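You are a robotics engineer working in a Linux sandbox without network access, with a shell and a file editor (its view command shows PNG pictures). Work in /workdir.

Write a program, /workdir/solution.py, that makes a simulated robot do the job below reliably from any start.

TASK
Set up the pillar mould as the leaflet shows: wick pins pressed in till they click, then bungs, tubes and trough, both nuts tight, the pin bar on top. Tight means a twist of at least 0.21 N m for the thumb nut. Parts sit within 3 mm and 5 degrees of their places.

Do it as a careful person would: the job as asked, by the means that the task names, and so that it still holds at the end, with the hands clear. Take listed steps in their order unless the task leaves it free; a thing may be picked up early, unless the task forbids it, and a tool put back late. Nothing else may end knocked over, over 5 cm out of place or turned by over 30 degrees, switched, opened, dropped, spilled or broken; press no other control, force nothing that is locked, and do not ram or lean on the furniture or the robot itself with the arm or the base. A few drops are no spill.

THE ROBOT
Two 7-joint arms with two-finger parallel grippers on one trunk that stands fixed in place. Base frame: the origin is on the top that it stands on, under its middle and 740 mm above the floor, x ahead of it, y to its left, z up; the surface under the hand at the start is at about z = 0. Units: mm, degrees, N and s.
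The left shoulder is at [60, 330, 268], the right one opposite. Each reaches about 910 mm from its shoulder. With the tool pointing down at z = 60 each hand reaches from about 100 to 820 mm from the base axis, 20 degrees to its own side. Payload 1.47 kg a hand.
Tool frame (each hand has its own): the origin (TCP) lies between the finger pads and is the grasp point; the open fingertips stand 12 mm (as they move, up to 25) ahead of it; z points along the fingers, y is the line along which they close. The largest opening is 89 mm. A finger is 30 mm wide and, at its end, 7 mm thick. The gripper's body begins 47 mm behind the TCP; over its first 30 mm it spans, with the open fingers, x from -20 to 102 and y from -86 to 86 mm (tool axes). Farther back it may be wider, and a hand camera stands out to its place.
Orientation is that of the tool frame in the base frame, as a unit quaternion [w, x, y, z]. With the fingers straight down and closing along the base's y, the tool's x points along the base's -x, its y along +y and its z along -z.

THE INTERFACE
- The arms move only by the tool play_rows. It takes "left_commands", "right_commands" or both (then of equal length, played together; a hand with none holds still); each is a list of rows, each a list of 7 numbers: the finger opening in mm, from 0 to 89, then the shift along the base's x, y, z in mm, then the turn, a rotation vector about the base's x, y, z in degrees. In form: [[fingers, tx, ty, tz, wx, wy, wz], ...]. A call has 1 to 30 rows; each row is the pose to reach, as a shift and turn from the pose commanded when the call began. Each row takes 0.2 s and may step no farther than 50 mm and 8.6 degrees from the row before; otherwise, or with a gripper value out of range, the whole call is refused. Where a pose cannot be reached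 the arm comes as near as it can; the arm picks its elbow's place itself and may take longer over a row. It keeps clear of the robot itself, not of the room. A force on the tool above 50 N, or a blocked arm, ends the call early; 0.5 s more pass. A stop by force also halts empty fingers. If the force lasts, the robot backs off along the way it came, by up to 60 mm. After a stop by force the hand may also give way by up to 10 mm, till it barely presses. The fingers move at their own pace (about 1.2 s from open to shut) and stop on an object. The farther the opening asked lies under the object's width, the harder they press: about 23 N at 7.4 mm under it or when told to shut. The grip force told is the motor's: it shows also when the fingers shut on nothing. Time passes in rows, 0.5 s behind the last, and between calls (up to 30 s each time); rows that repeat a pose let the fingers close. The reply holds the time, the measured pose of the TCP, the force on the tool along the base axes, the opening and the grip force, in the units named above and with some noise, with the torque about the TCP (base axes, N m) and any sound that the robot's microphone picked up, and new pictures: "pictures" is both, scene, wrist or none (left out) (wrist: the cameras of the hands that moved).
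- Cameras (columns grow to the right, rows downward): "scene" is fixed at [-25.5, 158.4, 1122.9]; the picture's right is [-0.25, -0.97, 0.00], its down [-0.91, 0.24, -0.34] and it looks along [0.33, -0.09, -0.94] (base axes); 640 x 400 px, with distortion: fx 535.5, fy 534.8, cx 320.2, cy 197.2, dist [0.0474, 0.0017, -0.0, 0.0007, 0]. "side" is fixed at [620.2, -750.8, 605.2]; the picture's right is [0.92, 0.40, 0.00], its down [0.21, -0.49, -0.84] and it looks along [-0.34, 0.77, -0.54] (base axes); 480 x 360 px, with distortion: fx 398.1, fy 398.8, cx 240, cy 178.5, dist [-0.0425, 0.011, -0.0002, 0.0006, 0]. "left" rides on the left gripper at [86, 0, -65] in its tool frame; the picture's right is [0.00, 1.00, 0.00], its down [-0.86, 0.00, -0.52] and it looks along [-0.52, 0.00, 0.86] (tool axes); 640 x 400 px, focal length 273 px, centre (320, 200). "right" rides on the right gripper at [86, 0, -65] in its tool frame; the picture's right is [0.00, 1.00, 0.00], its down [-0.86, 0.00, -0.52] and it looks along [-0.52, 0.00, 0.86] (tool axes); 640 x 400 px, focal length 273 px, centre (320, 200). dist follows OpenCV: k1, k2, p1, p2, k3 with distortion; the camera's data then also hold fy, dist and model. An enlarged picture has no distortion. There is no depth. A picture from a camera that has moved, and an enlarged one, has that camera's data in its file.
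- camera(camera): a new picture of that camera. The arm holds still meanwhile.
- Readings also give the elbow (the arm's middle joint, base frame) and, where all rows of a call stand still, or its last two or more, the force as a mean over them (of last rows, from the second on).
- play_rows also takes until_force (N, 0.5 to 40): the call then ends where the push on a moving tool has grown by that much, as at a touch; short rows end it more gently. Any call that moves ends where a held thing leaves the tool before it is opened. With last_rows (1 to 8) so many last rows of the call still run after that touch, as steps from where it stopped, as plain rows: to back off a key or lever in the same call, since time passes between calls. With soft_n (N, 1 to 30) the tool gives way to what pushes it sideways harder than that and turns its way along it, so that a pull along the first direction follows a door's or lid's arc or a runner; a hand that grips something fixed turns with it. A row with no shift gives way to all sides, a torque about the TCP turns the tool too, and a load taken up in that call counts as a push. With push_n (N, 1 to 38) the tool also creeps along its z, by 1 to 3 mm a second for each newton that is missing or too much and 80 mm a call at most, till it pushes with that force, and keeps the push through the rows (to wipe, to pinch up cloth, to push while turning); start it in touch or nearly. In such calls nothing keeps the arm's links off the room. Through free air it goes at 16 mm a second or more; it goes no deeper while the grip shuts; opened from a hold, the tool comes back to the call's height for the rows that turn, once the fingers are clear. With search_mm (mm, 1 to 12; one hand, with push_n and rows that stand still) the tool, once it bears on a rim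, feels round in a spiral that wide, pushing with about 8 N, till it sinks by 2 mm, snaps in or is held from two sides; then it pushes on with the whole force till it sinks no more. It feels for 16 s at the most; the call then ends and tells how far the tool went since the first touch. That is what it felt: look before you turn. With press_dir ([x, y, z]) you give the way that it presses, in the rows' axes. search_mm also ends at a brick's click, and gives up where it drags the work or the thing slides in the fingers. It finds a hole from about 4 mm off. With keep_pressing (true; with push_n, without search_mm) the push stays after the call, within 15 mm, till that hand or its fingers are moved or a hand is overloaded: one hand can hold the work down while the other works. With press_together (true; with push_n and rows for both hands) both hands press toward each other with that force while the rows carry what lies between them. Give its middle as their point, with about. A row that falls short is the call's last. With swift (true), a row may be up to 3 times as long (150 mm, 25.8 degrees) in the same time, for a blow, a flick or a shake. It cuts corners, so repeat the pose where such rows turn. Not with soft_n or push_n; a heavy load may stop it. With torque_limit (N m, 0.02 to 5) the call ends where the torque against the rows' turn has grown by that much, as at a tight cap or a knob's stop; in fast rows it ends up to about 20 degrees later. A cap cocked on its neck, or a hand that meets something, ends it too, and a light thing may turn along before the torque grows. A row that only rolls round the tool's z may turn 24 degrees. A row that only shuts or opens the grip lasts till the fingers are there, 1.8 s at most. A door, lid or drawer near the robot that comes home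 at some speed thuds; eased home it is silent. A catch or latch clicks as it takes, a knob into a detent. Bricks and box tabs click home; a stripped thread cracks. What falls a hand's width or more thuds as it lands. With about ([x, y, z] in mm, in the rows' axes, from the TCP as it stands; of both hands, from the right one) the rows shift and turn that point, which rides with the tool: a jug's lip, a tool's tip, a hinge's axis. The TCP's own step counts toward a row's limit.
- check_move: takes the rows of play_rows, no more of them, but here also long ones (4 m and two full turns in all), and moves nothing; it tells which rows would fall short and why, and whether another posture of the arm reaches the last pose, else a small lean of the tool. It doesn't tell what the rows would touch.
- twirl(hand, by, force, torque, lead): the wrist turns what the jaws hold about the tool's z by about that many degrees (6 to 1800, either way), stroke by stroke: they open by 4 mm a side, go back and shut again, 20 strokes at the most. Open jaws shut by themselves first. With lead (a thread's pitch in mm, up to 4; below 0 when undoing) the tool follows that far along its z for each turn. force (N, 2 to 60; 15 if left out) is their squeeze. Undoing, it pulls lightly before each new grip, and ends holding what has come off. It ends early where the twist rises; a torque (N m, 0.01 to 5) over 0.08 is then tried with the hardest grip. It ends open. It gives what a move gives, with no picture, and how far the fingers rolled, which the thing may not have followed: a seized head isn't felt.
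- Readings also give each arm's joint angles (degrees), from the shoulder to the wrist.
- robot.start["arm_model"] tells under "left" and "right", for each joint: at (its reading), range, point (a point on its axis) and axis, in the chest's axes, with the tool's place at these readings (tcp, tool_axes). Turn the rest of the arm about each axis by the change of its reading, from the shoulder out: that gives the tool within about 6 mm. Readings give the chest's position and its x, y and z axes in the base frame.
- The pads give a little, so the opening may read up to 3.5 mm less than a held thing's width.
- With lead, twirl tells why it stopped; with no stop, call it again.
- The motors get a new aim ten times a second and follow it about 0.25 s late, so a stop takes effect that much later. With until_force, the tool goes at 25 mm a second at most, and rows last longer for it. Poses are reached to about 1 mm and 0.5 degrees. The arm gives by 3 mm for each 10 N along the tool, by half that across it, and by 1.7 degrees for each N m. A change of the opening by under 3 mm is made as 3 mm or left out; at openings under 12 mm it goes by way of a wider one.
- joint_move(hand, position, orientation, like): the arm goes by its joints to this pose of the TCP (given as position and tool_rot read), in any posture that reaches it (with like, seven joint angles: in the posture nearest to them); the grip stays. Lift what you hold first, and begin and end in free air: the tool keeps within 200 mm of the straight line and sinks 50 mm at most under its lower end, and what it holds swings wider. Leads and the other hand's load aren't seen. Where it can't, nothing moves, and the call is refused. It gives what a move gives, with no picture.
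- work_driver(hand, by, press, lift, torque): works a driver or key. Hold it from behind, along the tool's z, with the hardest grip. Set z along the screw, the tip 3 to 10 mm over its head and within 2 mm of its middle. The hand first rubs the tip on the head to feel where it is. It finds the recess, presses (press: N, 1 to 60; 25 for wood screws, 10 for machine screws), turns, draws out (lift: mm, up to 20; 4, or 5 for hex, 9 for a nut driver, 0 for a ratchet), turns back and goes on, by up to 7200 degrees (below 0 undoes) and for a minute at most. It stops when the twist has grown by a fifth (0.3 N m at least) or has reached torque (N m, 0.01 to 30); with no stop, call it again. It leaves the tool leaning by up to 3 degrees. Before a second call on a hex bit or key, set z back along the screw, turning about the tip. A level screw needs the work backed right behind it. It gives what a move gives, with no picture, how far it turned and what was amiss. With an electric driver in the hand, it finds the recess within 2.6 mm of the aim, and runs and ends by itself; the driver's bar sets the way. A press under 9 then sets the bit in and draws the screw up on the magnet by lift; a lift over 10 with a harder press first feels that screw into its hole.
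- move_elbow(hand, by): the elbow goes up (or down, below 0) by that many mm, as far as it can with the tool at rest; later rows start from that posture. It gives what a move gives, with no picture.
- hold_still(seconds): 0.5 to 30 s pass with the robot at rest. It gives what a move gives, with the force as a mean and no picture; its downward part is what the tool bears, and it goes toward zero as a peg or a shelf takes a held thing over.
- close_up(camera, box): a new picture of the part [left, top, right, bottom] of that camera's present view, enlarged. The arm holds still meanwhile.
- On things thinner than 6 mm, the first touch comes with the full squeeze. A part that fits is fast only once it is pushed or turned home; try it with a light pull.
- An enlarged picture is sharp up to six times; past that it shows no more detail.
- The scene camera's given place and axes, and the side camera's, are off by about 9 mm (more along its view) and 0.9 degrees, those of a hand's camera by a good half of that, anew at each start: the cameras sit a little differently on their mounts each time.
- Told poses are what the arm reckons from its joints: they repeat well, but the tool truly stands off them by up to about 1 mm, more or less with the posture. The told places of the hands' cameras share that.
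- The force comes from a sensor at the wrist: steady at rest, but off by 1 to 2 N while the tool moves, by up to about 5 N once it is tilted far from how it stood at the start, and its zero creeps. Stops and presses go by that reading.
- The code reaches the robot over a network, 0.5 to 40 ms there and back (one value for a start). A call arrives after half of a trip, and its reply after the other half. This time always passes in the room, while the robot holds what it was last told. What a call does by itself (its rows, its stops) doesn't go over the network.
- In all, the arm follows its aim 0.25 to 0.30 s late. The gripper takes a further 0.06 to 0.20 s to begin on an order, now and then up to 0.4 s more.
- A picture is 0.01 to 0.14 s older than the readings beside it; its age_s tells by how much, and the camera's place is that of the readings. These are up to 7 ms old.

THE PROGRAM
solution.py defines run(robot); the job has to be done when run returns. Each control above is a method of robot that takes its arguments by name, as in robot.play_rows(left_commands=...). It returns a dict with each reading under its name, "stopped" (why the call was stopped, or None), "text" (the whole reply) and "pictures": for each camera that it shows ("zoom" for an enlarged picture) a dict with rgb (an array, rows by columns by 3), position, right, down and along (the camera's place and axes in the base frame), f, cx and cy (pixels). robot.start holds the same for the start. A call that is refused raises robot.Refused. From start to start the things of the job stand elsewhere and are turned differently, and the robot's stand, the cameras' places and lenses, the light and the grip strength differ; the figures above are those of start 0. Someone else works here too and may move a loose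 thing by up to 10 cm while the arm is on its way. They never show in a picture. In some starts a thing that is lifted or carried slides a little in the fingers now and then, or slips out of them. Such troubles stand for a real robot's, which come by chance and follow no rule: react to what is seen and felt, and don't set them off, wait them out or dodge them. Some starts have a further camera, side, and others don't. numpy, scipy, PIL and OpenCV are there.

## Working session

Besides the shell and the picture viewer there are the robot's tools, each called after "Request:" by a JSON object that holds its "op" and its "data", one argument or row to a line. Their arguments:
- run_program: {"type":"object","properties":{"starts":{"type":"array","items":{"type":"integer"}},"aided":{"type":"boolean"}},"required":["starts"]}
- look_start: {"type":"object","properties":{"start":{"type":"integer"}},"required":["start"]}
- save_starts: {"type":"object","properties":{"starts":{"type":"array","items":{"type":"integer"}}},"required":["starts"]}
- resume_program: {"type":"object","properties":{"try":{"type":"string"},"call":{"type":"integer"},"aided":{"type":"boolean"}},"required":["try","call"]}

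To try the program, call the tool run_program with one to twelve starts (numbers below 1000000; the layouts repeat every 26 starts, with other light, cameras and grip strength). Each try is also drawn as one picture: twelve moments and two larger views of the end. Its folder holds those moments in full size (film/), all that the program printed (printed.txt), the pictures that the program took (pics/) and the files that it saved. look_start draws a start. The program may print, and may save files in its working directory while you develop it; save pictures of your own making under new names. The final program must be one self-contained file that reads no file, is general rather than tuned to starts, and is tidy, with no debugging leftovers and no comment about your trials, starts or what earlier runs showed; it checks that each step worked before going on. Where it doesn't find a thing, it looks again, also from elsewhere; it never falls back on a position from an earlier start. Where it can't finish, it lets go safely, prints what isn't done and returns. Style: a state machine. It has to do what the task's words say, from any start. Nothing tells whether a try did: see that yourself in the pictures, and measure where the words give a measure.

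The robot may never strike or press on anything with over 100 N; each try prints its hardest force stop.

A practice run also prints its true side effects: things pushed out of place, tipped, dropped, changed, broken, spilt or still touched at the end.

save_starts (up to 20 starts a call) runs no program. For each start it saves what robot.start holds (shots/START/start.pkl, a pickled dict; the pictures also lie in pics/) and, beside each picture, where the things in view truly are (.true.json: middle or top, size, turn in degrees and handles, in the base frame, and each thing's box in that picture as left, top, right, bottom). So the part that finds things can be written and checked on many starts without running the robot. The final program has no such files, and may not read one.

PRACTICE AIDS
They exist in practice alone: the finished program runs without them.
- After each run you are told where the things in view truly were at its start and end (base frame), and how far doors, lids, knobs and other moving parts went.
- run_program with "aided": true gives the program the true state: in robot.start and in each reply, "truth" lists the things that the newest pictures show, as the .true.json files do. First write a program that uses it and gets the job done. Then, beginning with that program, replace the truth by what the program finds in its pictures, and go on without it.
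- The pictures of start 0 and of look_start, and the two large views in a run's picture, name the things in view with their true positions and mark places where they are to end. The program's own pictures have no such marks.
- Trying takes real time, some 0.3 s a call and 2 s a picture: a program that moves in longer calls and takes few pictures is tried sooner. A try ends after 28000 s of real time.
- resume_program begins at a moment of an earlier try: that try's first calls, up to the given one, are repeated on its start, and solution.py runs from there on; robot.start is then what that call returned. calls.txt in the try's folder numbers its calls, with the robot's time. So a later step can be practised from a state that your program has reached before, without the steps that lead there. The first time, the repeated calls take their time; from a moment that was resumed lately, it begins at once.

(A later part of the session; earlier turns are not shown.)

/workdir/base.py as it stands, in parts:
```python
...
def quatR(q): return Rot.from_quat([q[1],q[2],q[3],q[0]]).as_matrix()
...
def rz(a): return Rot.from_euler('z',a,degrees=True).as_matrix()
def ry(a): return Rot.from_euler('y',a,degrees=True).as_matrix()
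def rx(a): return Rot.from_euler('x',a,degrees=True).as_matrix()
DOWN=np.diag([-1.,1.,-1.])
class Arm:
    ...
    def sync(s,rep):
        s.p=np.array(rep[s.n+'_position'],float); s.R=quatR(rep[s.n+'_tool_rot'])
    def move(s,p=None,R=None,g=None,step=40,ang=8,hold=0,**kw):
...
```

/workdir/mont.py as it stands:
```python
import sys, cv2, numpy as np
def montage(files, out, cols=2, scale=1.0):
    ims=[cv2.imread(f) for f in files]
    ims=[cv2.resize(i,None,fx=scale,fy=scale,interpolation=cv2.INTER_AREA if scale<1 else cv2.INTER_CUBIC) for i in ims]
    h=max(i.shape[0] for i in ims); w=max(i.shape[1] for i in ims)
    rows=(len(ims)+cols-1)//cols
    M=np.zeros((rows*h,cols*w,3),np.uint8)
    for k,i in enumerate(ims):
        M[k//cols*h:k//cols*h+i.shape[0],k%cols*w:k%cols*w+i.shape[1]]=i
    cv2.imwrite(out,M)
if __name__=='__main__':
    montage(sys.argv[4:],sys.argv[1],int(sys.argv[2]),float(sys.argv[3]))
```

Request:
{"op": "run_program", "data": {
  "starts": [0],
  "aided": true
}}

```text
start 0: the program ran to its end; ended at 3 s after 9 calls; force stops 0; side effects: none; picture: runs/003_start0/film.png
truly, at the start (base frame, mm): mould base middle [340.0, 82.0, 63.0], turned -94.0 degrees; bung middle [264.0, 533.0, 10.0], turned 72.0 degrees; mould tube middle [315.0, -405.0, 45.0], turned -96.0 degrees; bung middle [337.0, 425.0, 10.0], turned 102.0 degrees; mould tube middle [531.0, -176.0, 45.0], turned -14.0 degrees; bung middle [438.0, 458.0, 10.0], turned -154.0 degrees; mould tube middle [197.0, -265.0, 45.0], turned -142.0 degrees; bung middle [170.0, 273.0, 10.0], turned -113.0 degrees; mould tube middle [410.0, -234.0, 45.0], turned -179.0 degrees; bung middle [340.0, 361.0, 10.0], turned 47.0 degrees; mould tube middle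 [439.0, -97.0, 45.0], turned -166.0 degrees; pouring trough middle [195.0, 10.0, 8.0], turned -100.0 degrees; pin bar middle [466.0, 124.0, 8.0], turned 91.0 degrees; wick pin middle [227.0, 405.0, 74.0], turned 93.0 degrees; wick pin middle [230.0, 364.0, 74.0], turned 93.0 degrees; wick pin middle [235.0, 323.0, 74.0], turned 93.0 degrees
truly, at the end (base frame, mm): mould base middle [340.0, 82.0, 63.0], turned -94.0 degrees; bung middle [264.0, 533.0, 10.0], turned 72.0 degrees; mould tube middle [315.0, -405.0, 45.0], turned -96.0 degrees; bung middle [337.0, 425.0, 10.0], turned 102.0 degrees; mould tube middle [531.0, -176.0, 45.0], turned -14.0 degrees; bung middle [438.0, 458.0, 10.0], turned -154.0 degrees; mould tube middle [197.0, -265.0, 45.0], turned -142.0 degrees; bung middle [170.0, 273.0, 10.0], turned -113.0 degrees; mould tube middle [410.0, -234.0, 45.0], turned -179.0 degrees; bung middle [340.0, 361.0, 10.0], turned 47.0 degrees; mould tube middle [439.0, -97.0, 45.0], turned -166.0 degrees; pouring trough middle [195.0, 10.0, 8.0], turned -100.0 degrees; pin bar middle [466.0, 124.0, 8.0], turned 91.0 degrees; wick pin middle [227.0, 405.0, 74.0], turned 93.0 degrees; wick pin middle [230.0, 364.0, 74.0], turned 93.0 degrees; wick pin middle [235.0, 323.0, 74.0], turned 93.0 degrees
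, 458.0, 10.0], 'size': [34.0, 34.0, 20.0], 'yaw': -154.0, 'tilt': 0, 'foot_top_z': [0.0, 20.0]}, {'name': 'mould tube', 'centre': [197.0, -265.0, 45.0], 'size': [32.0, 32.0, 90.0], 'yaw': -142.0, 'tilt': 0, 'foot_top_z': [0.0, 90.0]}, {'name': 'bung', 'centre': [170.0, 273.0, 10.0], 'size': [34.0, 34.0, 20.0], 'yaw': -113.0, 'tilt': 0, 'foot_top_z': [0.0, 20.0]}, {'name': 'mould tube', 'centre': [410.0, -234.0, 45.0], 'size': [32.0, 32.0, 90.0], 'yaw': -179.0, 'tilt': 0, 'foot_top_z': [0.0, 90.0]}, {'name': 'bung', 'centre': [340.0, 361.0, 10.0], 'size': [34.0, 34.0, 20.0], 'yaw': 47.0, 'tilt': 0, 'foot_top_z': [0.0, 20.0]}, {'name': 'mould tube', 'centre': [439.0, -97.0, 45.0], 'size': [32.0, 32.0, 90.0], 'yaw': -166.0, 'tilt': 0, 'foot_top_z': [0.0, 90.0]}, {'name': 'pouring trough', 'centre': [195.0, 10.0, 8.0], 'size': [350.0, 52.0, 16.0], 'yaw': -100.0, 'tilt': 0, 'foot_top_z': [0.0, 16.0]}, {'name': 'pin bar', 'centre': [466.0, 124.0, 8.0], 'size': [260.0, 18.0, 16.0], 'yaw': 91.0, 'tilt': 0, 'foot_top_z': [0.0, 16.0]}, {'name': 'wick pin', 'centre': [227.0, 405.0, 74.0], 'size': [4.0, 4.0, 135.0], 'yaw': 93.0, 'tilt': 2, 'foot_top_z': [6.0, 141.0]}, {'name': 'wick pin', 'centre': [230.0, 364.0, 74.0], 'size': [4.0, 4.0, 135.0], 'yaw': 93.0, 'tilt': 2, 'foot_top_z': [6.0, 141.0]}, {'name': 'wick pin', 'centre': [235.0, 323.0, 74.0], 'size': [4.0, 4.0, 135.0], 'yaw': 93.0, 'tilt': 2, 'foot_top_z': [6.0, 141.0]}]
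clock: 1.4
left_position: [430.3, 89.6, 300.7]
left_tool_rot: [0.172, 0.001, 0.985, 0.0]
left_force: [0.4, -0.2, 0.3]
left_wrist_torque: [0.03, 0.05, 0.01]
left_finger_gap: 88.8
left_gripper_force: 0.0
left_joint angles: [88.3, -26.9, -42.0, 127.9, -36.5, 63.0, -118.4]
left_elbow: [92.2, 429.1, 547.0]
right_position: [374.6, -113.1, 394.0]
right_tool_rot: [-0.001, 0.0, 1.0, -0.001]
right_force: [0.1, -0.1, 0.0]
right_wrist_torque: [0.01, 0.02, 0.0]
right_finger_gap: 88.8
right_gripper_force: 0.2
right_joint angles: [55.8, -18.0, -17.0, 107.0, -5.2, 90.4, -140.3]
right_elbow: [48.9, -374.1, 562.1]
left joints allow a turn about the tool's z of: [70.0, -310.0]
chest position: [0.1, 0.0, 268.1]
chest axes: [[1.0, 0.0, 0.0], [0.0, 1.0, 0.0], [0.0, 0.0, 1.0]]
taken
4.00 times; it has an f, cx and cy of its own
{'position': array([292.8,  83.2, 353.1]), 'right': array([0.0017, 1.    , 0.0045]), 'down': array([ 0.5594, -0.0046,  0.8289]), 'along': array([ 0.8289,  0.0012, -0.5594]), 'f': 1091.1, 'cx': 0.0, 'cy': 440.0, 'age_s': 0.097} (400, 640, 3)
```

```bash
cd /workdir; ls -R runs/003_start0; cat runs/003_start0/calls.txt; python3 mont.py pics/m.png 2 1 $(ls runs/003_start0/pics/*.png | tail -6)
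```

```text
runs/003_start0:
calls.txt
film
film.png
pics
printed.txt
solution.py

runs/003_start0/film:
00_0s.png
01_0s.png
02_0s.png
03_0s.png
04_0s.png
05_0s.png
06_3s.png
07_3s.png
08_3s.png
09_3s.png
10_3s.png
11_3s.png

runs/003_start0/pics:
000_left.json
000_left.png
000_right.json
000_right.png
000_scene.json
000_scene.png
000_side.json
000_side.png
002_left.json
002_left.png
003_zoom.json
003_zoom.png
005_left.json
005_left.png
006_zoom.json
006_zoom.png
007_zoom.json
007_zoom.png
008_zoom.json
008_zoom.png
009_zoom.json
009_zoom.png
1 1.4 s play_rows
2 1.5 s camera
3 1.5 s close_up
4 2.5 s play_rows
5 2.5 s camera
6 2.6 s close_up
7 2.6 s close_up
8 2.7 s close_up
9 2.8 s close_up
```

View /workdir/pics/m.png

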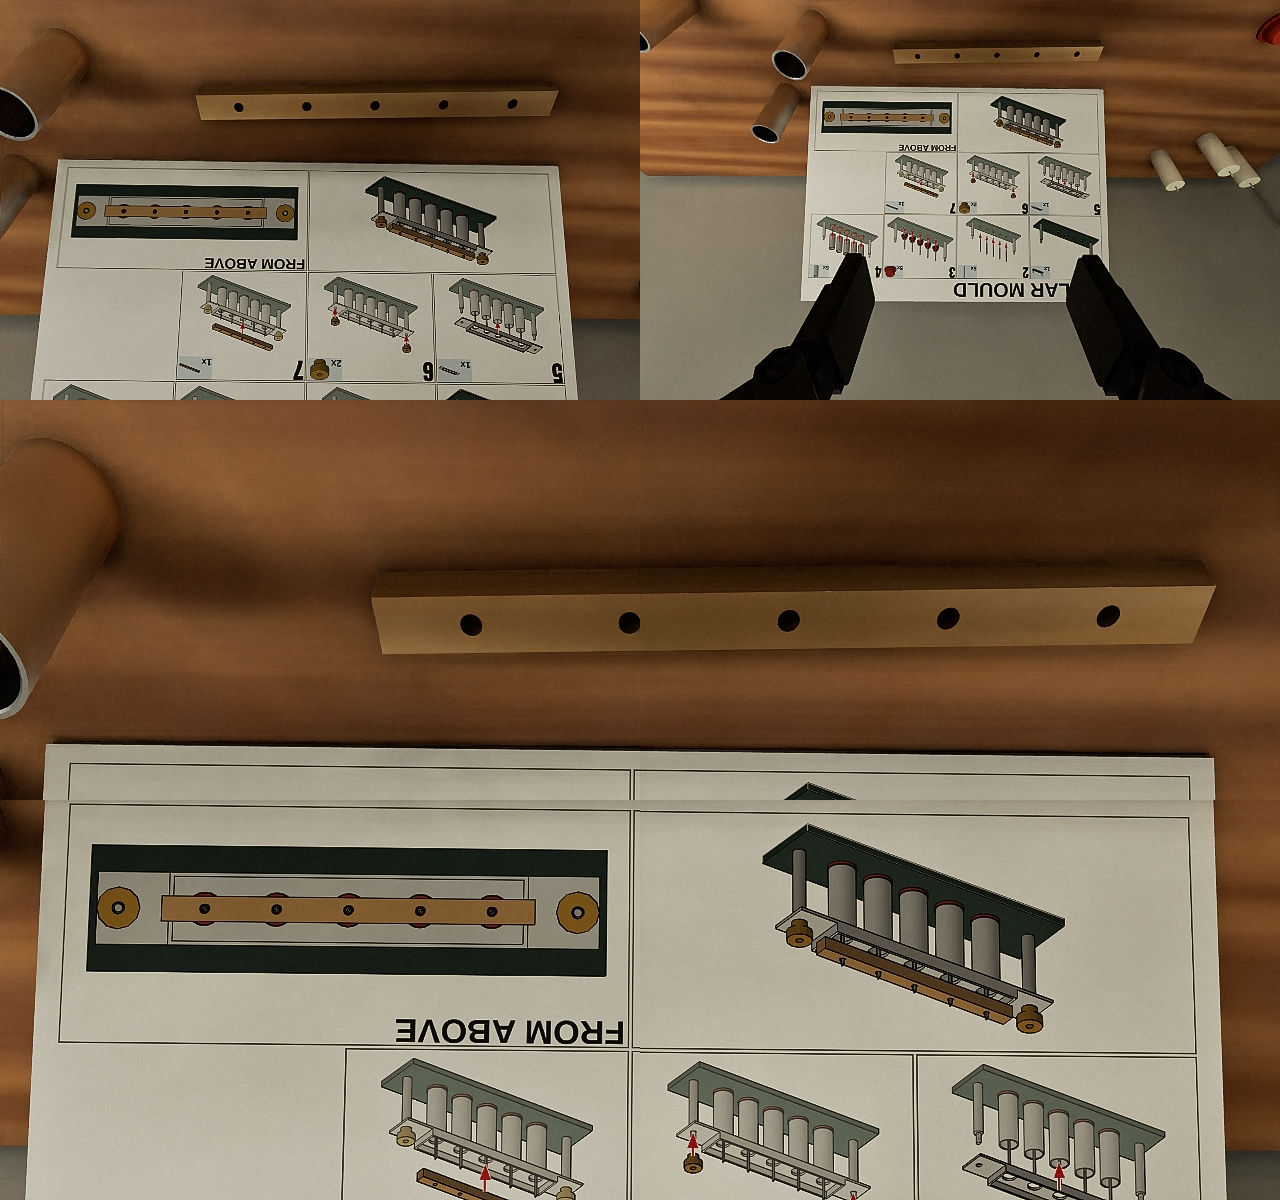

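```bash
cd /workdir; cat >> base.py <<'E'
CAM_P=np.array([86.,0,-65]); CAM_R=np.array([[0,1,0],[-0.856,0,-0.517],[-0.517,0,0.856]])
def proj(pic,P):
    d=np.asarray(P,float)-pic['position']
    z=d@pic['along']
    return np.stack([pic['cx']+pic['f']*(d@pic['right'])/z,pic['cy']+pic.get('fy',pic['f'])*(d@pic['down'])/z],-1)
def armcam(a):
    ax=CAM_R@a.R.T
    return dict(position=a.p+a.R@CAM_P,right=ax[0],down=ax[1],along=ax[2],f=272.8,cx=320.,cy=200.)
def zoom(a,P,k):
    u,v=proj(armcam(a),P); w,h=320/k,200/k
    u=min(max(u,w),640-w); v=min(max(v,h),400-h)
    return a.r.close_up(camera=a.n,box=[int(u-w),int(v-h),int(u-w)+int(2*w),int(v-h)+int(2*h)])['pictures']['zoom']
E
cat base.py > solution.py; cat >> solution.py <<'E'
def run(robot):
    L=Arm(robot,'left'); R=Arm(robot,'right')
    r=L.move([440,82,330],ry(-35)@DOWN)
    def sv(n,p): cv2.imwrite(n+'.png',p['rgb'][...,::-1])
    for i,(x,y,z) in enumerate([(620,150,170),(620,10,170),(580,150,110),(580,10,110)]):
        sv(f'leaf{i}',zoom(L,[x,y,z],4))
    r=L.move([270,150,200],DOWN)
    sv('a_socket',zoom(L,[343,130,10],6))
    sv('a_post',zoom(L,[350,242,100],4))
    sv('a_post2',zoom(L,[350,242,30],4))
    sv('a_trough',zoom(L,[215,130,10],3))
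    r=L.move([270,330,220],DOWN)
    sv('a_bung',zoom(L,[340,361,10],6))
    r=L.move([270,330,220],rz(90)@DOWN)
    sv('a_pin',zoom(L,[230,364,70],2))
    sv('a_pin2',zoom(L,[230,364,135],6))
    sv('a_pin3',zoom(L,[230,364,20],6))
    R.move([300,-200,160],DOWN)
    sv('a_tube',zoom(R,[410,-234,60],4))
    sv('a_nut',zoom(R,[322,-175,10],5))
    R.move([400,-234,160],DOWN)
    sv('a_tube2',zoom(R,[410,-234,90],4))
    R.move([170,-100,200],rz(90)@DOWN)
    sv('a_trough2',zoom(R,[175,-100,10],2.5))
    robot.camera(camera='scene')
E
```

```text
(no output)
```

Request:
{"op": "run_program", "data": {
  "starts": [0]
}}

```text
start 0: the program ran to its end; ended at 17 s after 24 calls; force stops 0; side effects: none; picture: runs/004_start0/film.png
truly, at the start (base frame, mm): mould base middle [340.0, 82.0, 63.0], turned -94.0 degrees; bung middle [264.0, 533.0, 10.0], turned 72.0 degrees; mould tube middle [315.0, -405.0, 45.0], turned -96.0 degrees; bung middle [337.0, 425.0, 10.0], turned 102.0 degrees; mould tube middle [531.0, -176.0, 45.0], turned -14.0 degrees; bung middle [438.0, 458.0, 10.0], turned -154.0 degrees; mould tube middle [197.0, -265.0, 45.0], turned -142.0 degrees; bung middle [170.0, 273.0, 10.0], turned -113.0 degrees; mould tube middle [410.0, -234.0, 45.0], turned -179.0 degrees; bung middle [340.0, 361.0, 10.0], turned 47.0 degrees; mould tube middle [439.0, -97.0, 45.0], turned -166.0 degrees; pouring trough middle [195.0, 10.0, 8.0], turned -100.0 degrees; pin bar middle [466.0, 124.0, 8.0], turned 91.0 degrees; wick pin middle [227.0, 405.0, 74.0], turned 93.0 degrees; wick pin middle [230.0, 364.0, 74.0], turned 93.0 degrees; wick pin middle [235.0, 323.0, 74.0], turned 93.0 degrees
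truly, at the end (base frame, mm): mould base middle [340.0, 82.0, 63.0], turned -94.0 degrees; bung middle [264.0, 533.0, 10.0], turned 72.0 degrees; mould tube middle [315.0, -405.0, 45.0], turned -96.0 degrees; bung middle [337.0, 425.0, 10.0], turned 102.0 degrees; mould tube middle [531.0, -176.0, 45.0], turned -14.0 degrees; bung middle [438.0, 458.0, 10.0], turned -154.0 degrees; mould tube middle [197.0, -265.0, 45.0], turned -142.0 degrees; bung middle [170.0, 273.0, 10.0], turned -113.0 degrees; mould tube middle [410.0, -234.0, 45.0], turned -179.0 degrees; bung middle [340.0, 361.0, 10.0], turned 47.0 degrees; mould tube middle [439.0, -97.0, 45.0], turned -166.0 degrees; pouring trough middle [195.0, 10.0, 8.0], turned -100.0 degrees; pin bar middle [466.0, 124.0, 8.0], turned 91.0 degrees; wick pin middle [227.0, 405.0, 74.0], turned 93.0 degrees; wick pin middle [230.0, 364.0, 74.0], turned 93.0 degrees; wick pin middle [235.0, 323.0, 74.0], turned 93.0 degrees
```

```bash
cd /workdir; D=runs/004_start0; python3 -c "
import cv2
for i in range(4):
    f='$D/leaf%d.png'%i; cv2.imwrite(f'pics/l{i}.png',cv2.imread(f)[::-1,::-1])
"; python3 mont.py pics/m.png 2 1 pics/l{0,1,2,3}.png; python3 mont.py pics/m2.png 3 1 $D/a_*.png; ls $D
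```

```text
a_bung.png
a_nut.png
a_pin.png
a_pin2.png
a_pin3.png
a_post.png
a_post2.png
a_socket.png
a_trough.png
a_trough2.png
a_tube.png
a_tube2.png
calls.txt
film
film.png
leaf0.png
leaf1.png
leaf2.png
leaf3.png
pics
printed.txt
solution.py
```

View /workdir/pics/m.png

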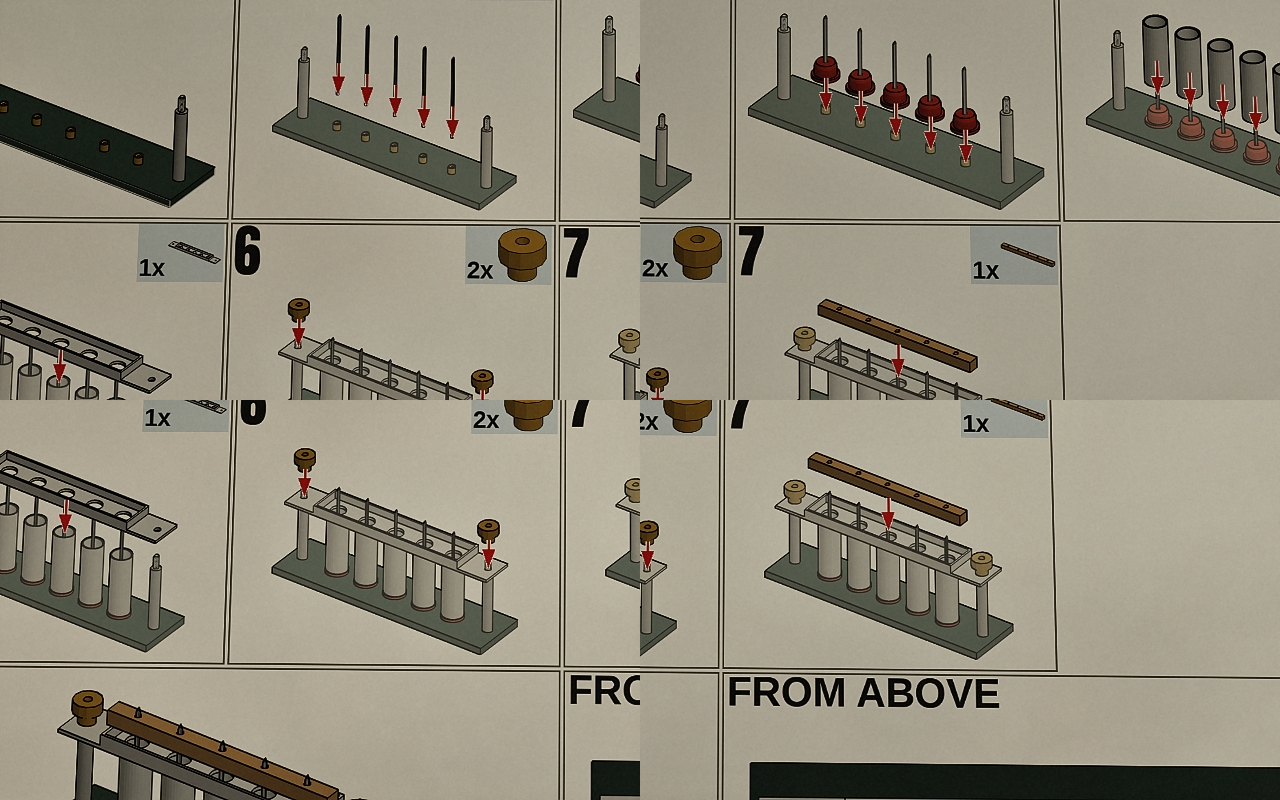

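View /workdir/pics/m2.png

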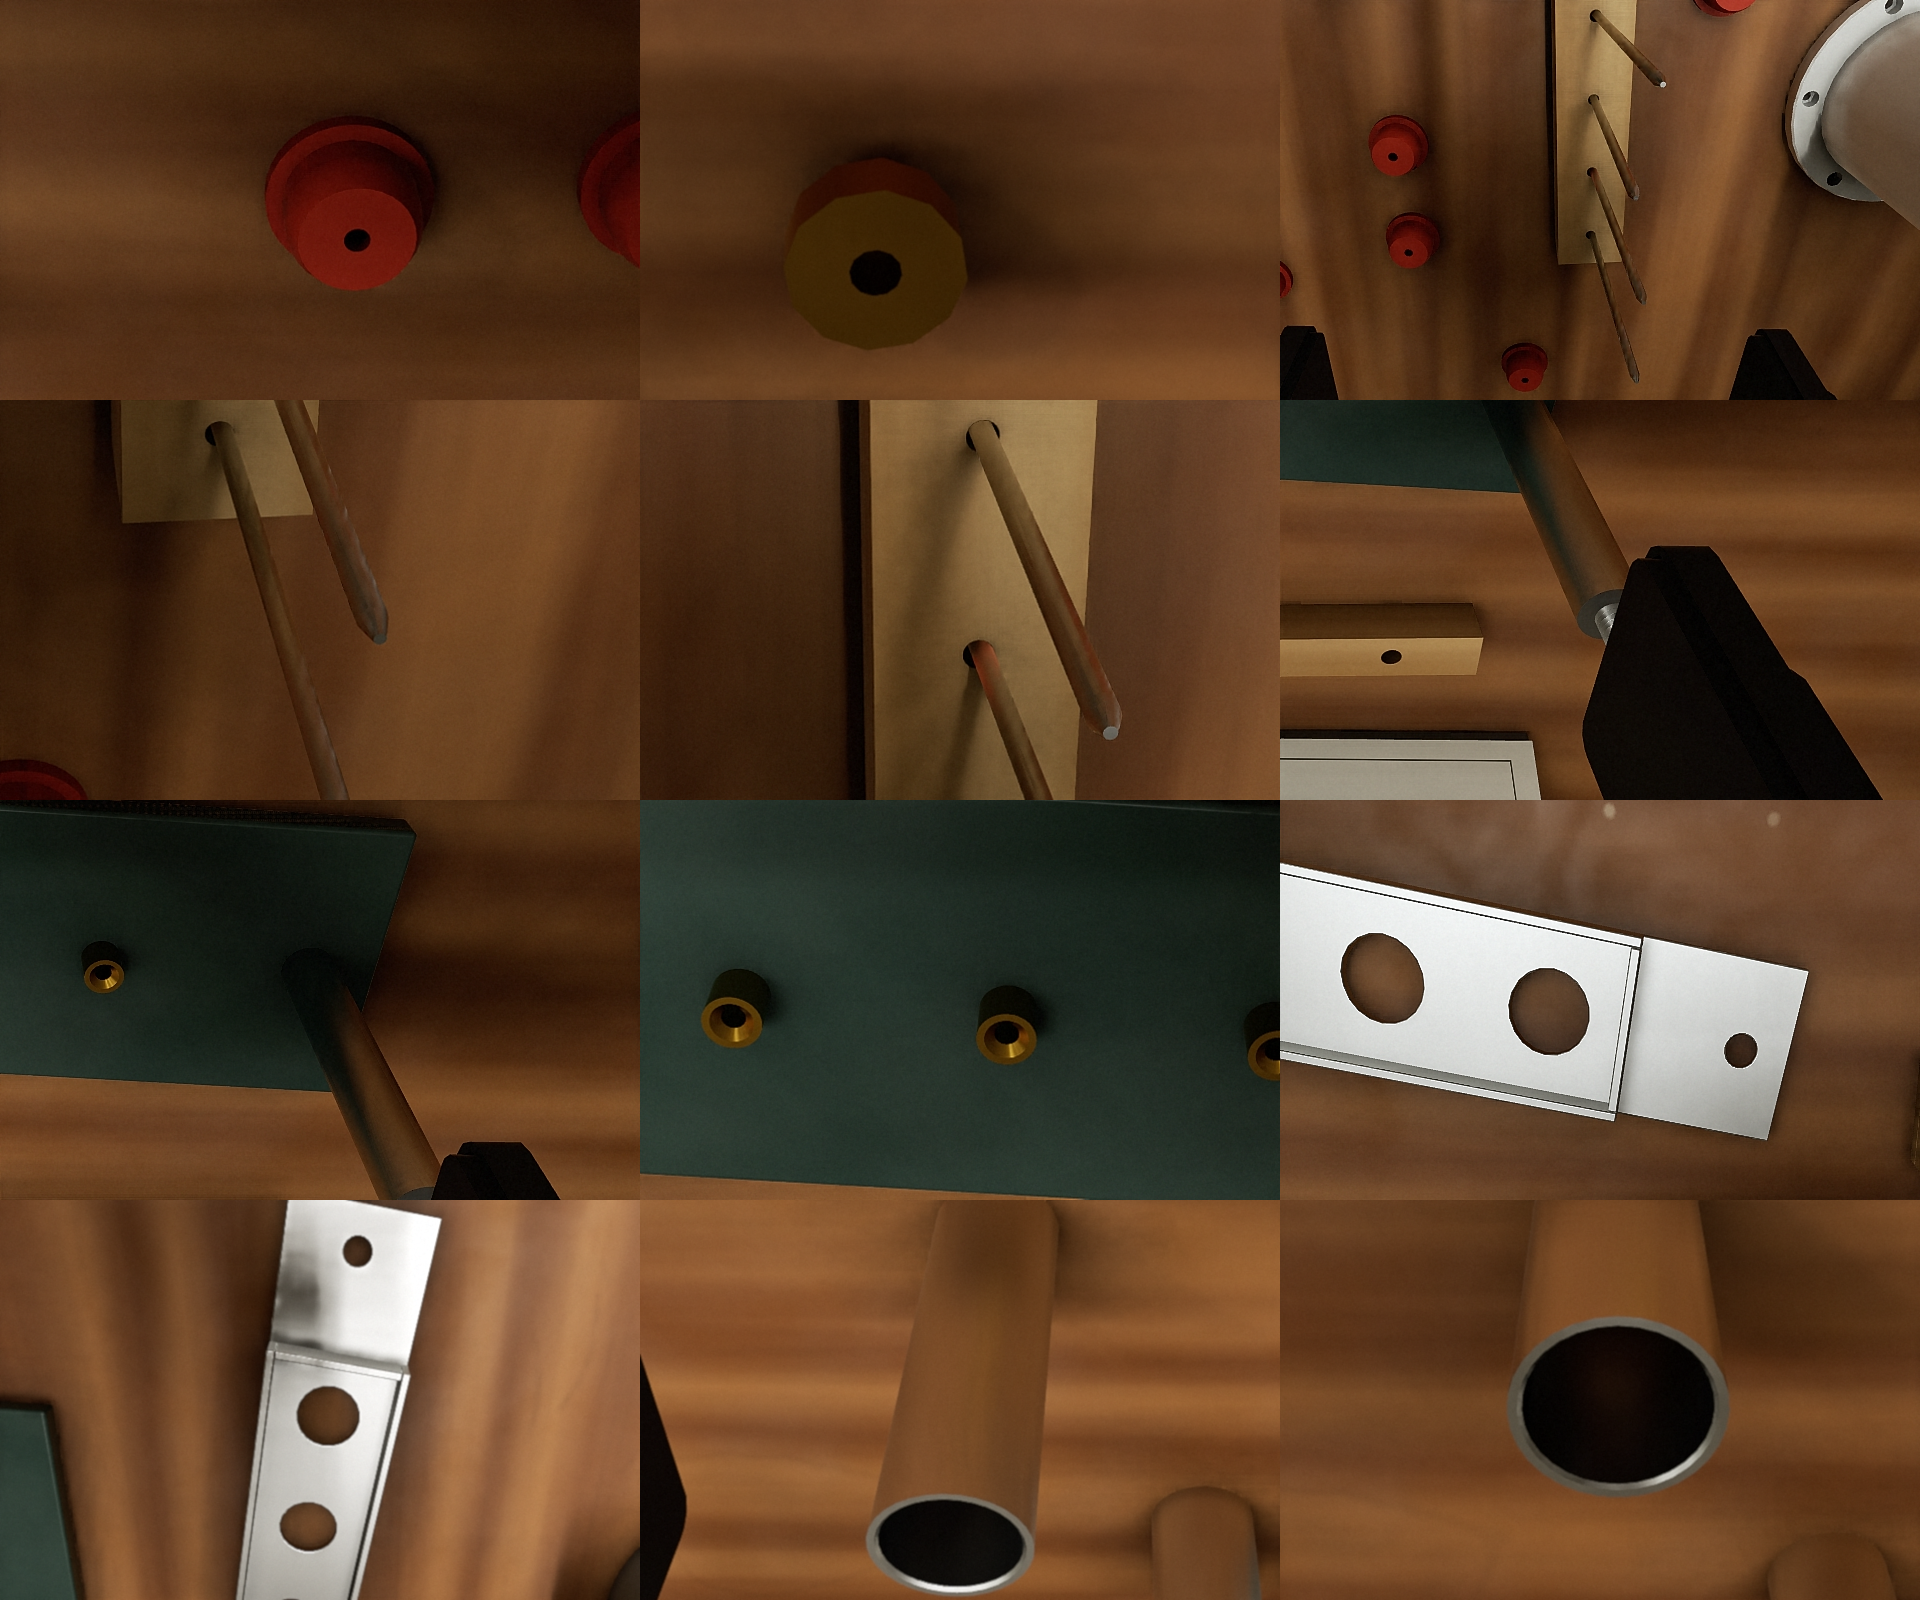

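```bash
cd /workdir; cat >> base.py <<'E'
def unit(v): v=np.array(v,float); return v/np.linalg.norm(v)
def look_pose(c,t):
    al=unit(np.array(t,float)-c); h=unit([al[0],al[1],0]); right=np.array([-h[1],h[0],0]); down=np.cross(al,right)
    R=np.array([right,down,al]).T@CAM_R
    u,_,vt=np.linalg.svd(R); R=u@vt
    return np.array(c,float)-R@CAM_P,R
def sv(n,p):
    cv2.imwrite(n+'.png',p['rgb'][...,::-1]); pickle.dump(p,open(n+'.pkl','wb'))
def brief(r,n,tag=''):
    print(tag,'t',r['clock'],r[n+'_position'],'F',r[n+'_force'],'T',r[n+'_wrist_torque'],'gap',r[n+'_finger_gap'],r[n+'_gripper_force'],r['stopped'],[l for l in r['text'].split('\n') if not l.startswith(('left','right','chest','clock'))])
E
cat base.py > solution.py; cat >> solution.py <<'E'
def run(robot):
    L=Arm(robot,'left'); R=Arm(robot,'right')
    # bung
    L.move([340,361,250],DOWN,g=50); L.move([340,361,28]); brief(L.move(g=10,hold=2),'left','bung grip')
    sv('b_inhand',zoom(L,L.p+[0,0,-10],3))
    L.move([340,361,260]); L.move([330,150,260])
    p,Q=look_pose([330,-150,260],[330,150,280]); r=R.move(p,Q); brief(r,'right'); print(p,r['right_joint angles'])
    sv('b_side',zoom(R,L.p+[0,0,40],1.5))
    L.move(R=rz(90)@DOWN)
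    sv('b_side2',zoom(R,L.p+[0,0,40],1.5))
    sv('b_side3',zoom(R,L.p+[0,0,-10],6))
    r=L.move([330,80,260],rx(-65)@rz(-90)@DOWN); brief(r,'left')
    sv('b_under',zoom(R,L.p+L.R@[0,0,28],6))
    L.move([330,150,260],DOWN); L.move([340,361,260]); L.move([340,361,28.5]); L.move(g=50,hold=1); L.move([340,361,260])
    # pin
    L.move([230,364,260],rz(90)@DOWN,g=30); L.move([230,364,135]); brief(L.move(g=0,hold=2),'left','pin grip')
    brief(L.move([230,364,300]),'left'); sv('p_inhand',zoom(L,L.p+[0,0,-40],2))
    L.move([330,100,330],rz(90)@DOWN)
    sv('p_side',zoom(R,L.p+[0,0,-50],2))
    sv('p_side2',zoom(R,L.p+[0,0,-125],6))
    p,Q=look_pose([200,-250,150],[329,-78,110]); r=R.move(p,Q); brief(r,'right')
    sv('s_stud',zoom(R,[329,-78,112],6))
    sv('s_post',zoom(R,[329,-78,60],2.5))
E
```

```text
(no output)
```

Request:
{"op": "run_program", "data": {
  "starts": [0],
  "aided": true
}}

```text
start 0: the program ran to its end; ended at 46 s after 29 calls; force stops 0; side effects: pm pin2 is still touched; picture: runs/005_start0/film.png
truly, at the start (base frame, mm): mould base middle [340.0, 82.0, 63.0], turned -94.0 degrees; bung middle [264.0, 533.0, 10.0], turned 72.0 degrees; mould tube middle [315.0, -405.0, 45.0], turned -96.0 degrees; bung middle [337.0, 425.0, 10.0], turned 102.0 degrees; mould tube middle [531.0, -176.0, 45.0], turned -14.0 degrees; bung middle [438.0, 458.0, 10.0], turned -154.0 degrees; mould tube middle [197.0, -265.0, 45.0], turned -142.0 degrees; bung middle [170.0, 273.0, 10.0], turned -113.0 degrees; mould tube middle [410.0, -234.0, 45.0], turned -179.0 degrees; bung middle [340.0, 361.0, 10.0], turned 47.0 degrees; mould tube middle [439.0, -97.0, 45.0], turned -166.0 degrees; pouring trough middle [195.0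, 10.0, 8.0], turned -100.0 degrees; pin bar middle [466.0, 124.0, 8.0], turned 91.0 degrees; wick pin middle [227.0, 405.0, 74.0], turned 93.0 degrees; wick pin middle [230.0, 364.0, 74.0], turned 93.0 degrees; wick pin middle [235.0, 323.0, 74.0], turned 93.0 degrees
truly, at the end (base frame, mm): mould base middle [340.0, 82.0, 63.0], turned -94.0 degrees; bung middle [264.0, 533.0, 10.0], turned 72.0 degrees; mould tube middle [315.0, -405.0, 45.0], turned -96.0 degrees; bung middle [337.0, 425.0, 10.0], turned 102.0 degrees; mould tube middle [531.0, -176.0, 45.0], turned -14.0 degrees; bung middle [438.0, 458.0, 10.0], turned -154.0 degrees; mould tube middle [197.0, -265.0, 45.0], turned -142.0 degrees; bung middle [170.0, 273.0, 10.0], turned -113.0 degrees; mould tube middle [410.0, -234.0, 45.0], turned -179.0 degrees; bung middle [339.0, 371.0, 10.0], turned 62.0 degrees; mould tube middle [439.0, -97.0, 45.0], turned -166.0 degrees; pouring trough middle [195.0, 10.0, 8.0], turned -100.0 degrees; pin bar middle [466.0, 124.0, 8.0], turned 91.0 degrees; wick pin middle [198.0, 395.0, 73.0], turned 101.0 degrees; wick pin middle [321.0, 98.0, 269.0], turned 103.0 degrees; wick pin middle [214.0, 317.0, 73.0], turned 102.0 degrees
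bung grip t 5.9 [340.4, 360.8, 29.3] F [-0.7, 0.4, 3.4] T [-0.05, 0.05, -0.01] gap 21.1 22.4 None []
 t 13.7 [332.3, -55.6, 314.9] F [0.1, -1.7, 0.0] T [0.05, 0.06, 0.09] gap 88.8 0.0 None []
[330.         -52.78241747 306.58048569] [113.8, -115.5, -60.5, 153.3, -75.4, 67.7, -175.3]
 t 21.7 [330.5, 86.1, 260.9] F [0.4, -1.6, 0.2] T [0.12, 0.01, -0.03] gap 20.9 22.9 None []
pin grip t 40.0 [230.2, 369.7, 136.4] F [0.1, 0.0, 1.2] T [-0.01, 0.01, 0.0] gap 4.1 20.4 None []
 t 41.6 [230.0, 369.7, 301.0] F [0.0, -0.2, 0.1] T [0.03, -0.02, -0.02] gap 4.1 20.7 None []
 t 45.6 [285.3, -137.1, 217.5] F [-0.7, -1.8, 0.4] T [0.05, -0.01, 0.06] gap 88.8 0.1 None []
```

```bash
cd /workdir; D=runs/005_start0; python3 mont.py pics/m.png 3 1 $D/b_{inhand,side,side2,side3,under}.png $D/p_{inhand,side,side2}.png $D/s_stud.png
```

```text
(no output)
```

View /workdir/pics/m.png

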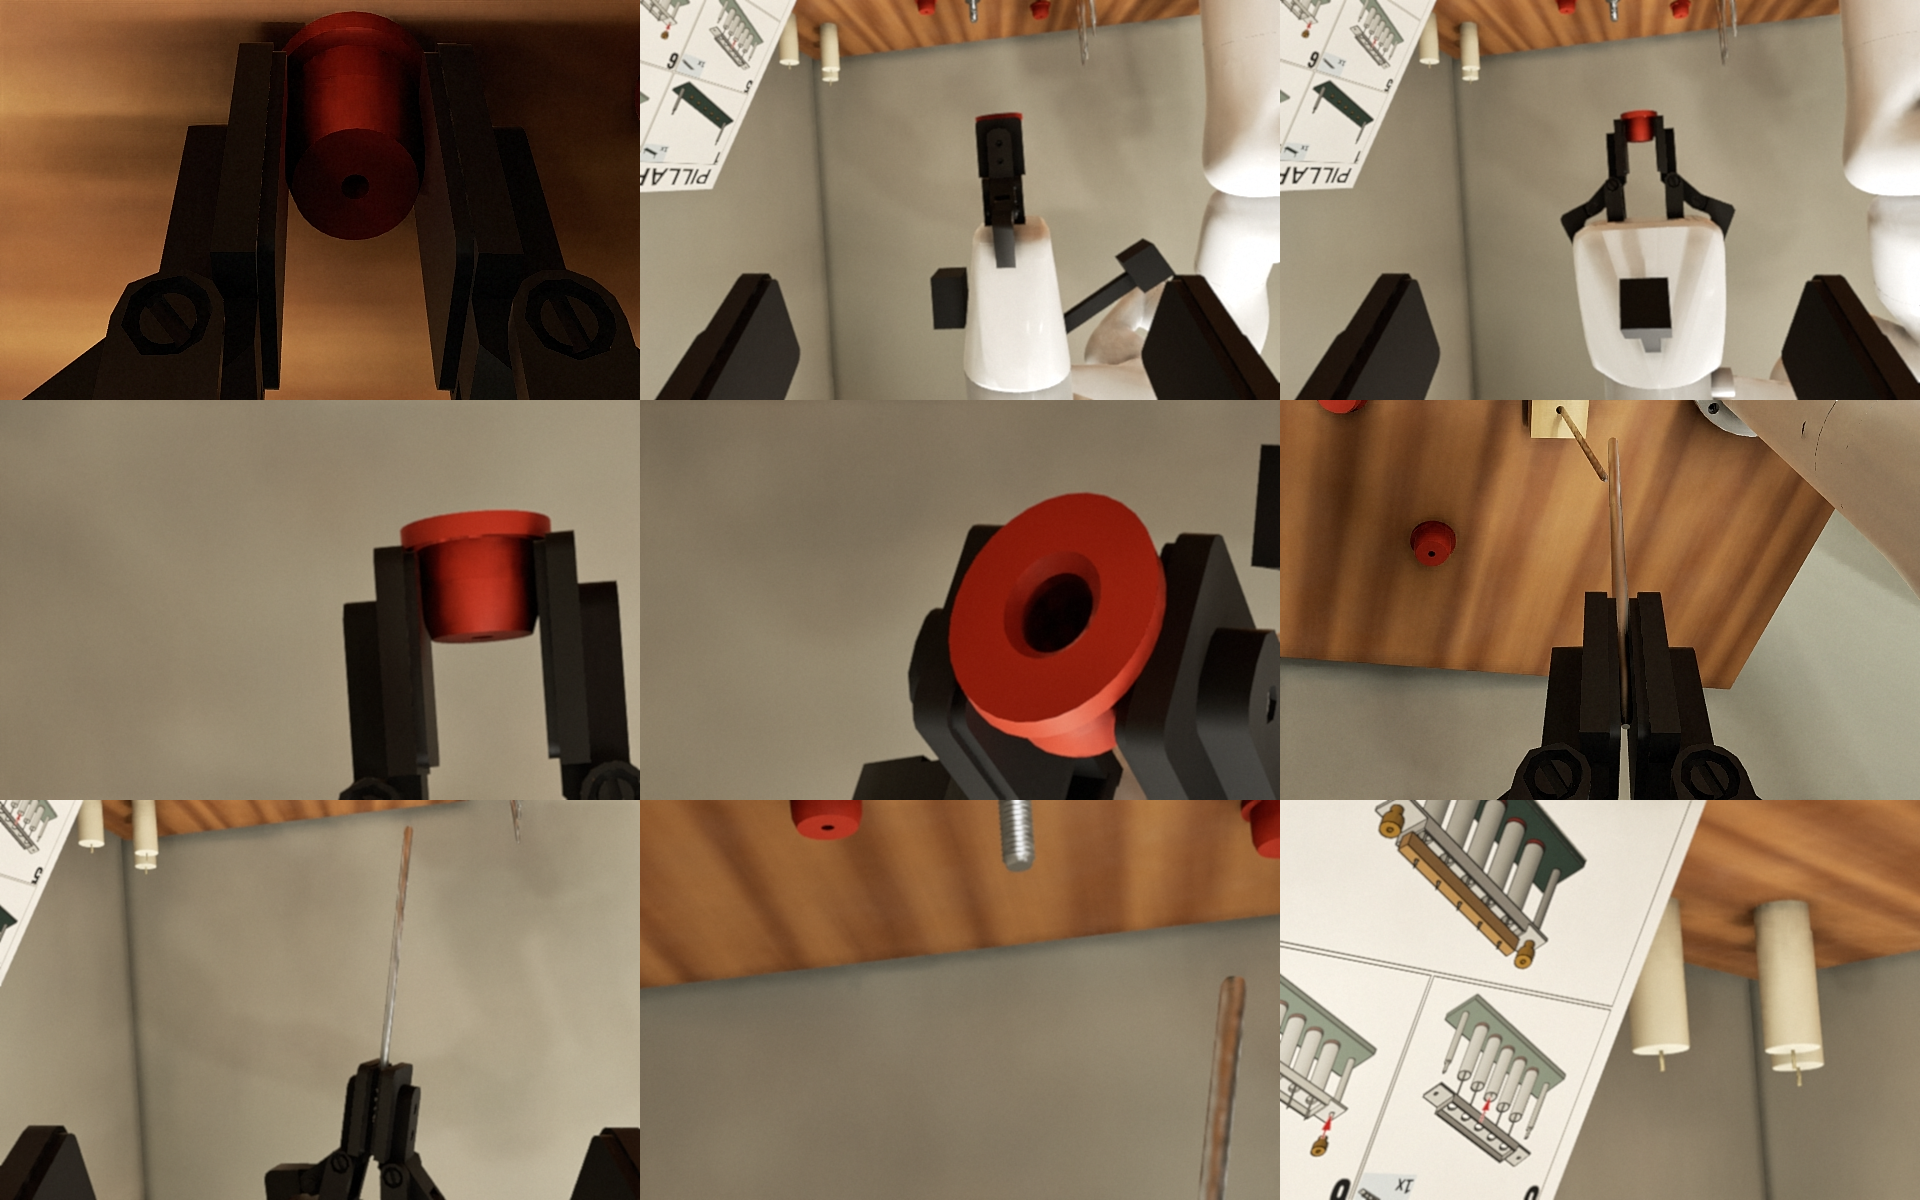

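```bash
cd /workdir; python3 - <<'E'
import pickle,numpy as np
from base import *
np.set_printoptions(precision=2,suppress=True)
for s in range(0,26,4):
    d=pickle.load(open(f'shots/{s}/start.pkl','rb'))
    for n in('left','right'):
        R=quatR(d[n+'_tool_rot']); p=d['pictures'][n]
        print(s,n,R.T@(p['position']-d[n+'_position']),R.T@p['along']*100,p['f'],p['cx'],p['cy'],d[n+'_joint angles'], d['pictures']['scene']['position'])
E
cat > exp.py <<'E'
def go(a,p=None,R=None,g=None,**kw):
    a.sync(a.r.last); r=a.move(p,R,g,**kw); a.r.last=r; return r
def run(robot):
    L=Arm(robot,'left'); R=Arm(robot,'right'); robot.last=robot.start
    B=np.array([340,82,15.]); k=0
    go(R,[330,-330,350])
    for a in (L,R):
        for yaw,h,off,tilt in [(0,200,0,0),(0,300,40,0),(45,220,30,0),(90,220,40,0),(135,220,0,0),(180,220,40,0),(180,260,-60,-20),(225,220,0,0),(270,220,0,0),(90,200,-60,-25),(0,200,-40,-20)]:
            Q=rz(yaw)@ry(tilt)@DOWN
            p=B+[0,0,h]+rz(yaw)@[-off if tilt==0 else off,0,0]
            if abs(((yaw-getattr(a,'yaw',0))))>170: go(a,None,rz((yaw+a.yaw)/2)@DOWN)
            a.yaw=yaw
            r=go(a,p,Q); e1=np.array(r[a.n+'_position'])-p
            r=go(a,p,Q); e2=np.array(r[a.n+'_position'])-p
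            print(a.n,yaw,e1.round(1),e2.round(1),r[a.n+'_joint angles'])
            pic=zoom(a,B,2.0 if yaw%180==0 else 1.6); pic['tcp']=r[a.n+'_position']; pic['q']=r[a.n+'_tool_rot']; pic['j']=r[a.n+'_joint angles']
            sv(f'c_{a.n}_{k:02d}',pic); k+=1
        if a is L:
            go(L,[330,400,350],rz(90)@DOWN); go(L,[330,400,350],rz(200)@ry(-30)@DOWN); sv('trunk1',robot.camera(camera='left')['pictures']['left'])
            go(L,[330,400,350],rz(200)@ry(-55)@DOWN); sv('trunk2',robot.camera(camera='left')['pictures']['left'])
            go(L,[330,450,350],rz(90)@DOWN)
E
cat base.py exp.py > solution.py
```

```text
0 left [ 87.97   1.08 -64.98] [-51.7    0.09  85.59] 272.8 320.0 200.0 [83.3, -39.5, -47.2, 121.5, -28.0, 88.0, -135.4] [ -25.5  158.4 1122.9]
0 right [ 86.23  -0.53 -65.83] [-51.83   0.11  85.52] 272.8 320.0 200.0 [55.8, -18.1, -17.0, 107.1, -5.2, 90.4, -140.3] [ -25.5  158.4 1122.9]
4 left [ 87.2   1.6 -65. ] [-51.74   0.04  85.58] 272.8 320.0 200.0 [42.8, 1.9, 4.9, 100.0, -0.2, 78.1, -132.3] [ -42.8  100.6 1214.2]
4 right [ 86.47  -0.56 -65.77] [-51.76   0.02  85.56] 272.8 320.0 200.0 [-63.6, -22.3, 34.7, 118.6, 12.6, 80.1, 146.8] [ -42.8  100.6 1214.2]
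8 left [ 85.3  -1.7 -64.8] [-51.59  -0.08  85.67] 272.8 320.0 200.0 [39.0, -19.5, -4.0, 121.2, -1.4, 78.2, -144.5] [ -76.8   11.7 1066.8]
8 right [ 85.9   0.8 -65.9] [-51.54  -0.09  85.69] 272.8 320.0 200.0 [62.2, -32.2, -24.7, 124.8, -12.9, 85.1, -138.0] [ -76.8   11.7 1066.8]
12 left [ 84.8   -1.87 -64.6 ] [-51.7    0.23  85.6 ] 272.8 320.0 200.0 [39.9, -15.5, 6.8, 102.7, 1.8, 92.7, -133.5] [ -73.  -175.2 1107.5]
12 right [ 86.5   0.5 -66.1] [-51.7    0.24  85.6 ] 272.8 320.0 200.0 [72.0, -50.5, -38.6, 125.5, -29.0, 96.9, -138.8] [ -73.  -175.2 1107.5]
16 left [ 86.23   2.03 -64.63] [-51.82  -0.1   85.53] 272.8 320.0 200.0 [-76.8, -35.5, -4.3, 127.4, -2.6, 88.1, 99.7] [-101.2   20.4  771.5]
16 right [ 86.67  -0.63 -66.17] [-51.73  -0.16  85.58] 272.8 320.0 200.0 [38.3, -6.5, 3.7, 108.2, 0.4, 78.2, -138.1] [-101.2   20.4  771.5]
20 left [ 85.4   1.9 -64.8] [-51.67  -0.17  85.62] 272.8 320.0 200.0 [39.1, -20.1, -4.5, 123.2, -1.6, 76.9, -144.7] [-93.3   5.9 775.1]
20 right [ 86.9  -0.1 -66.2] [-51.64  -0.27  85.63] 272.8 320.0 200.0 [62.2, -32.7, -24.6, 123.8, -13.0, 86.6, -138.0] [-93.3   5.9 775.1]
24 left [ 87.2   1.8 -64.9] [-51.53  -0.14  85.7 ] 272.8 320.0 200.0 [-84.2, -13.8, -2.8, 104.4, -0.7, 89.4, 93.2] [ 476.5  519.6 1494.9]
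24 right [ 86.5  -0.4 -66.3] [-51.55  -0.12  85.69] 272.8 320.0 200.0 [50.7, -3.7, 4.3, 93.2, 0.3, 90.5, -125.0] [ 476.5  519.6 1494.9]
```

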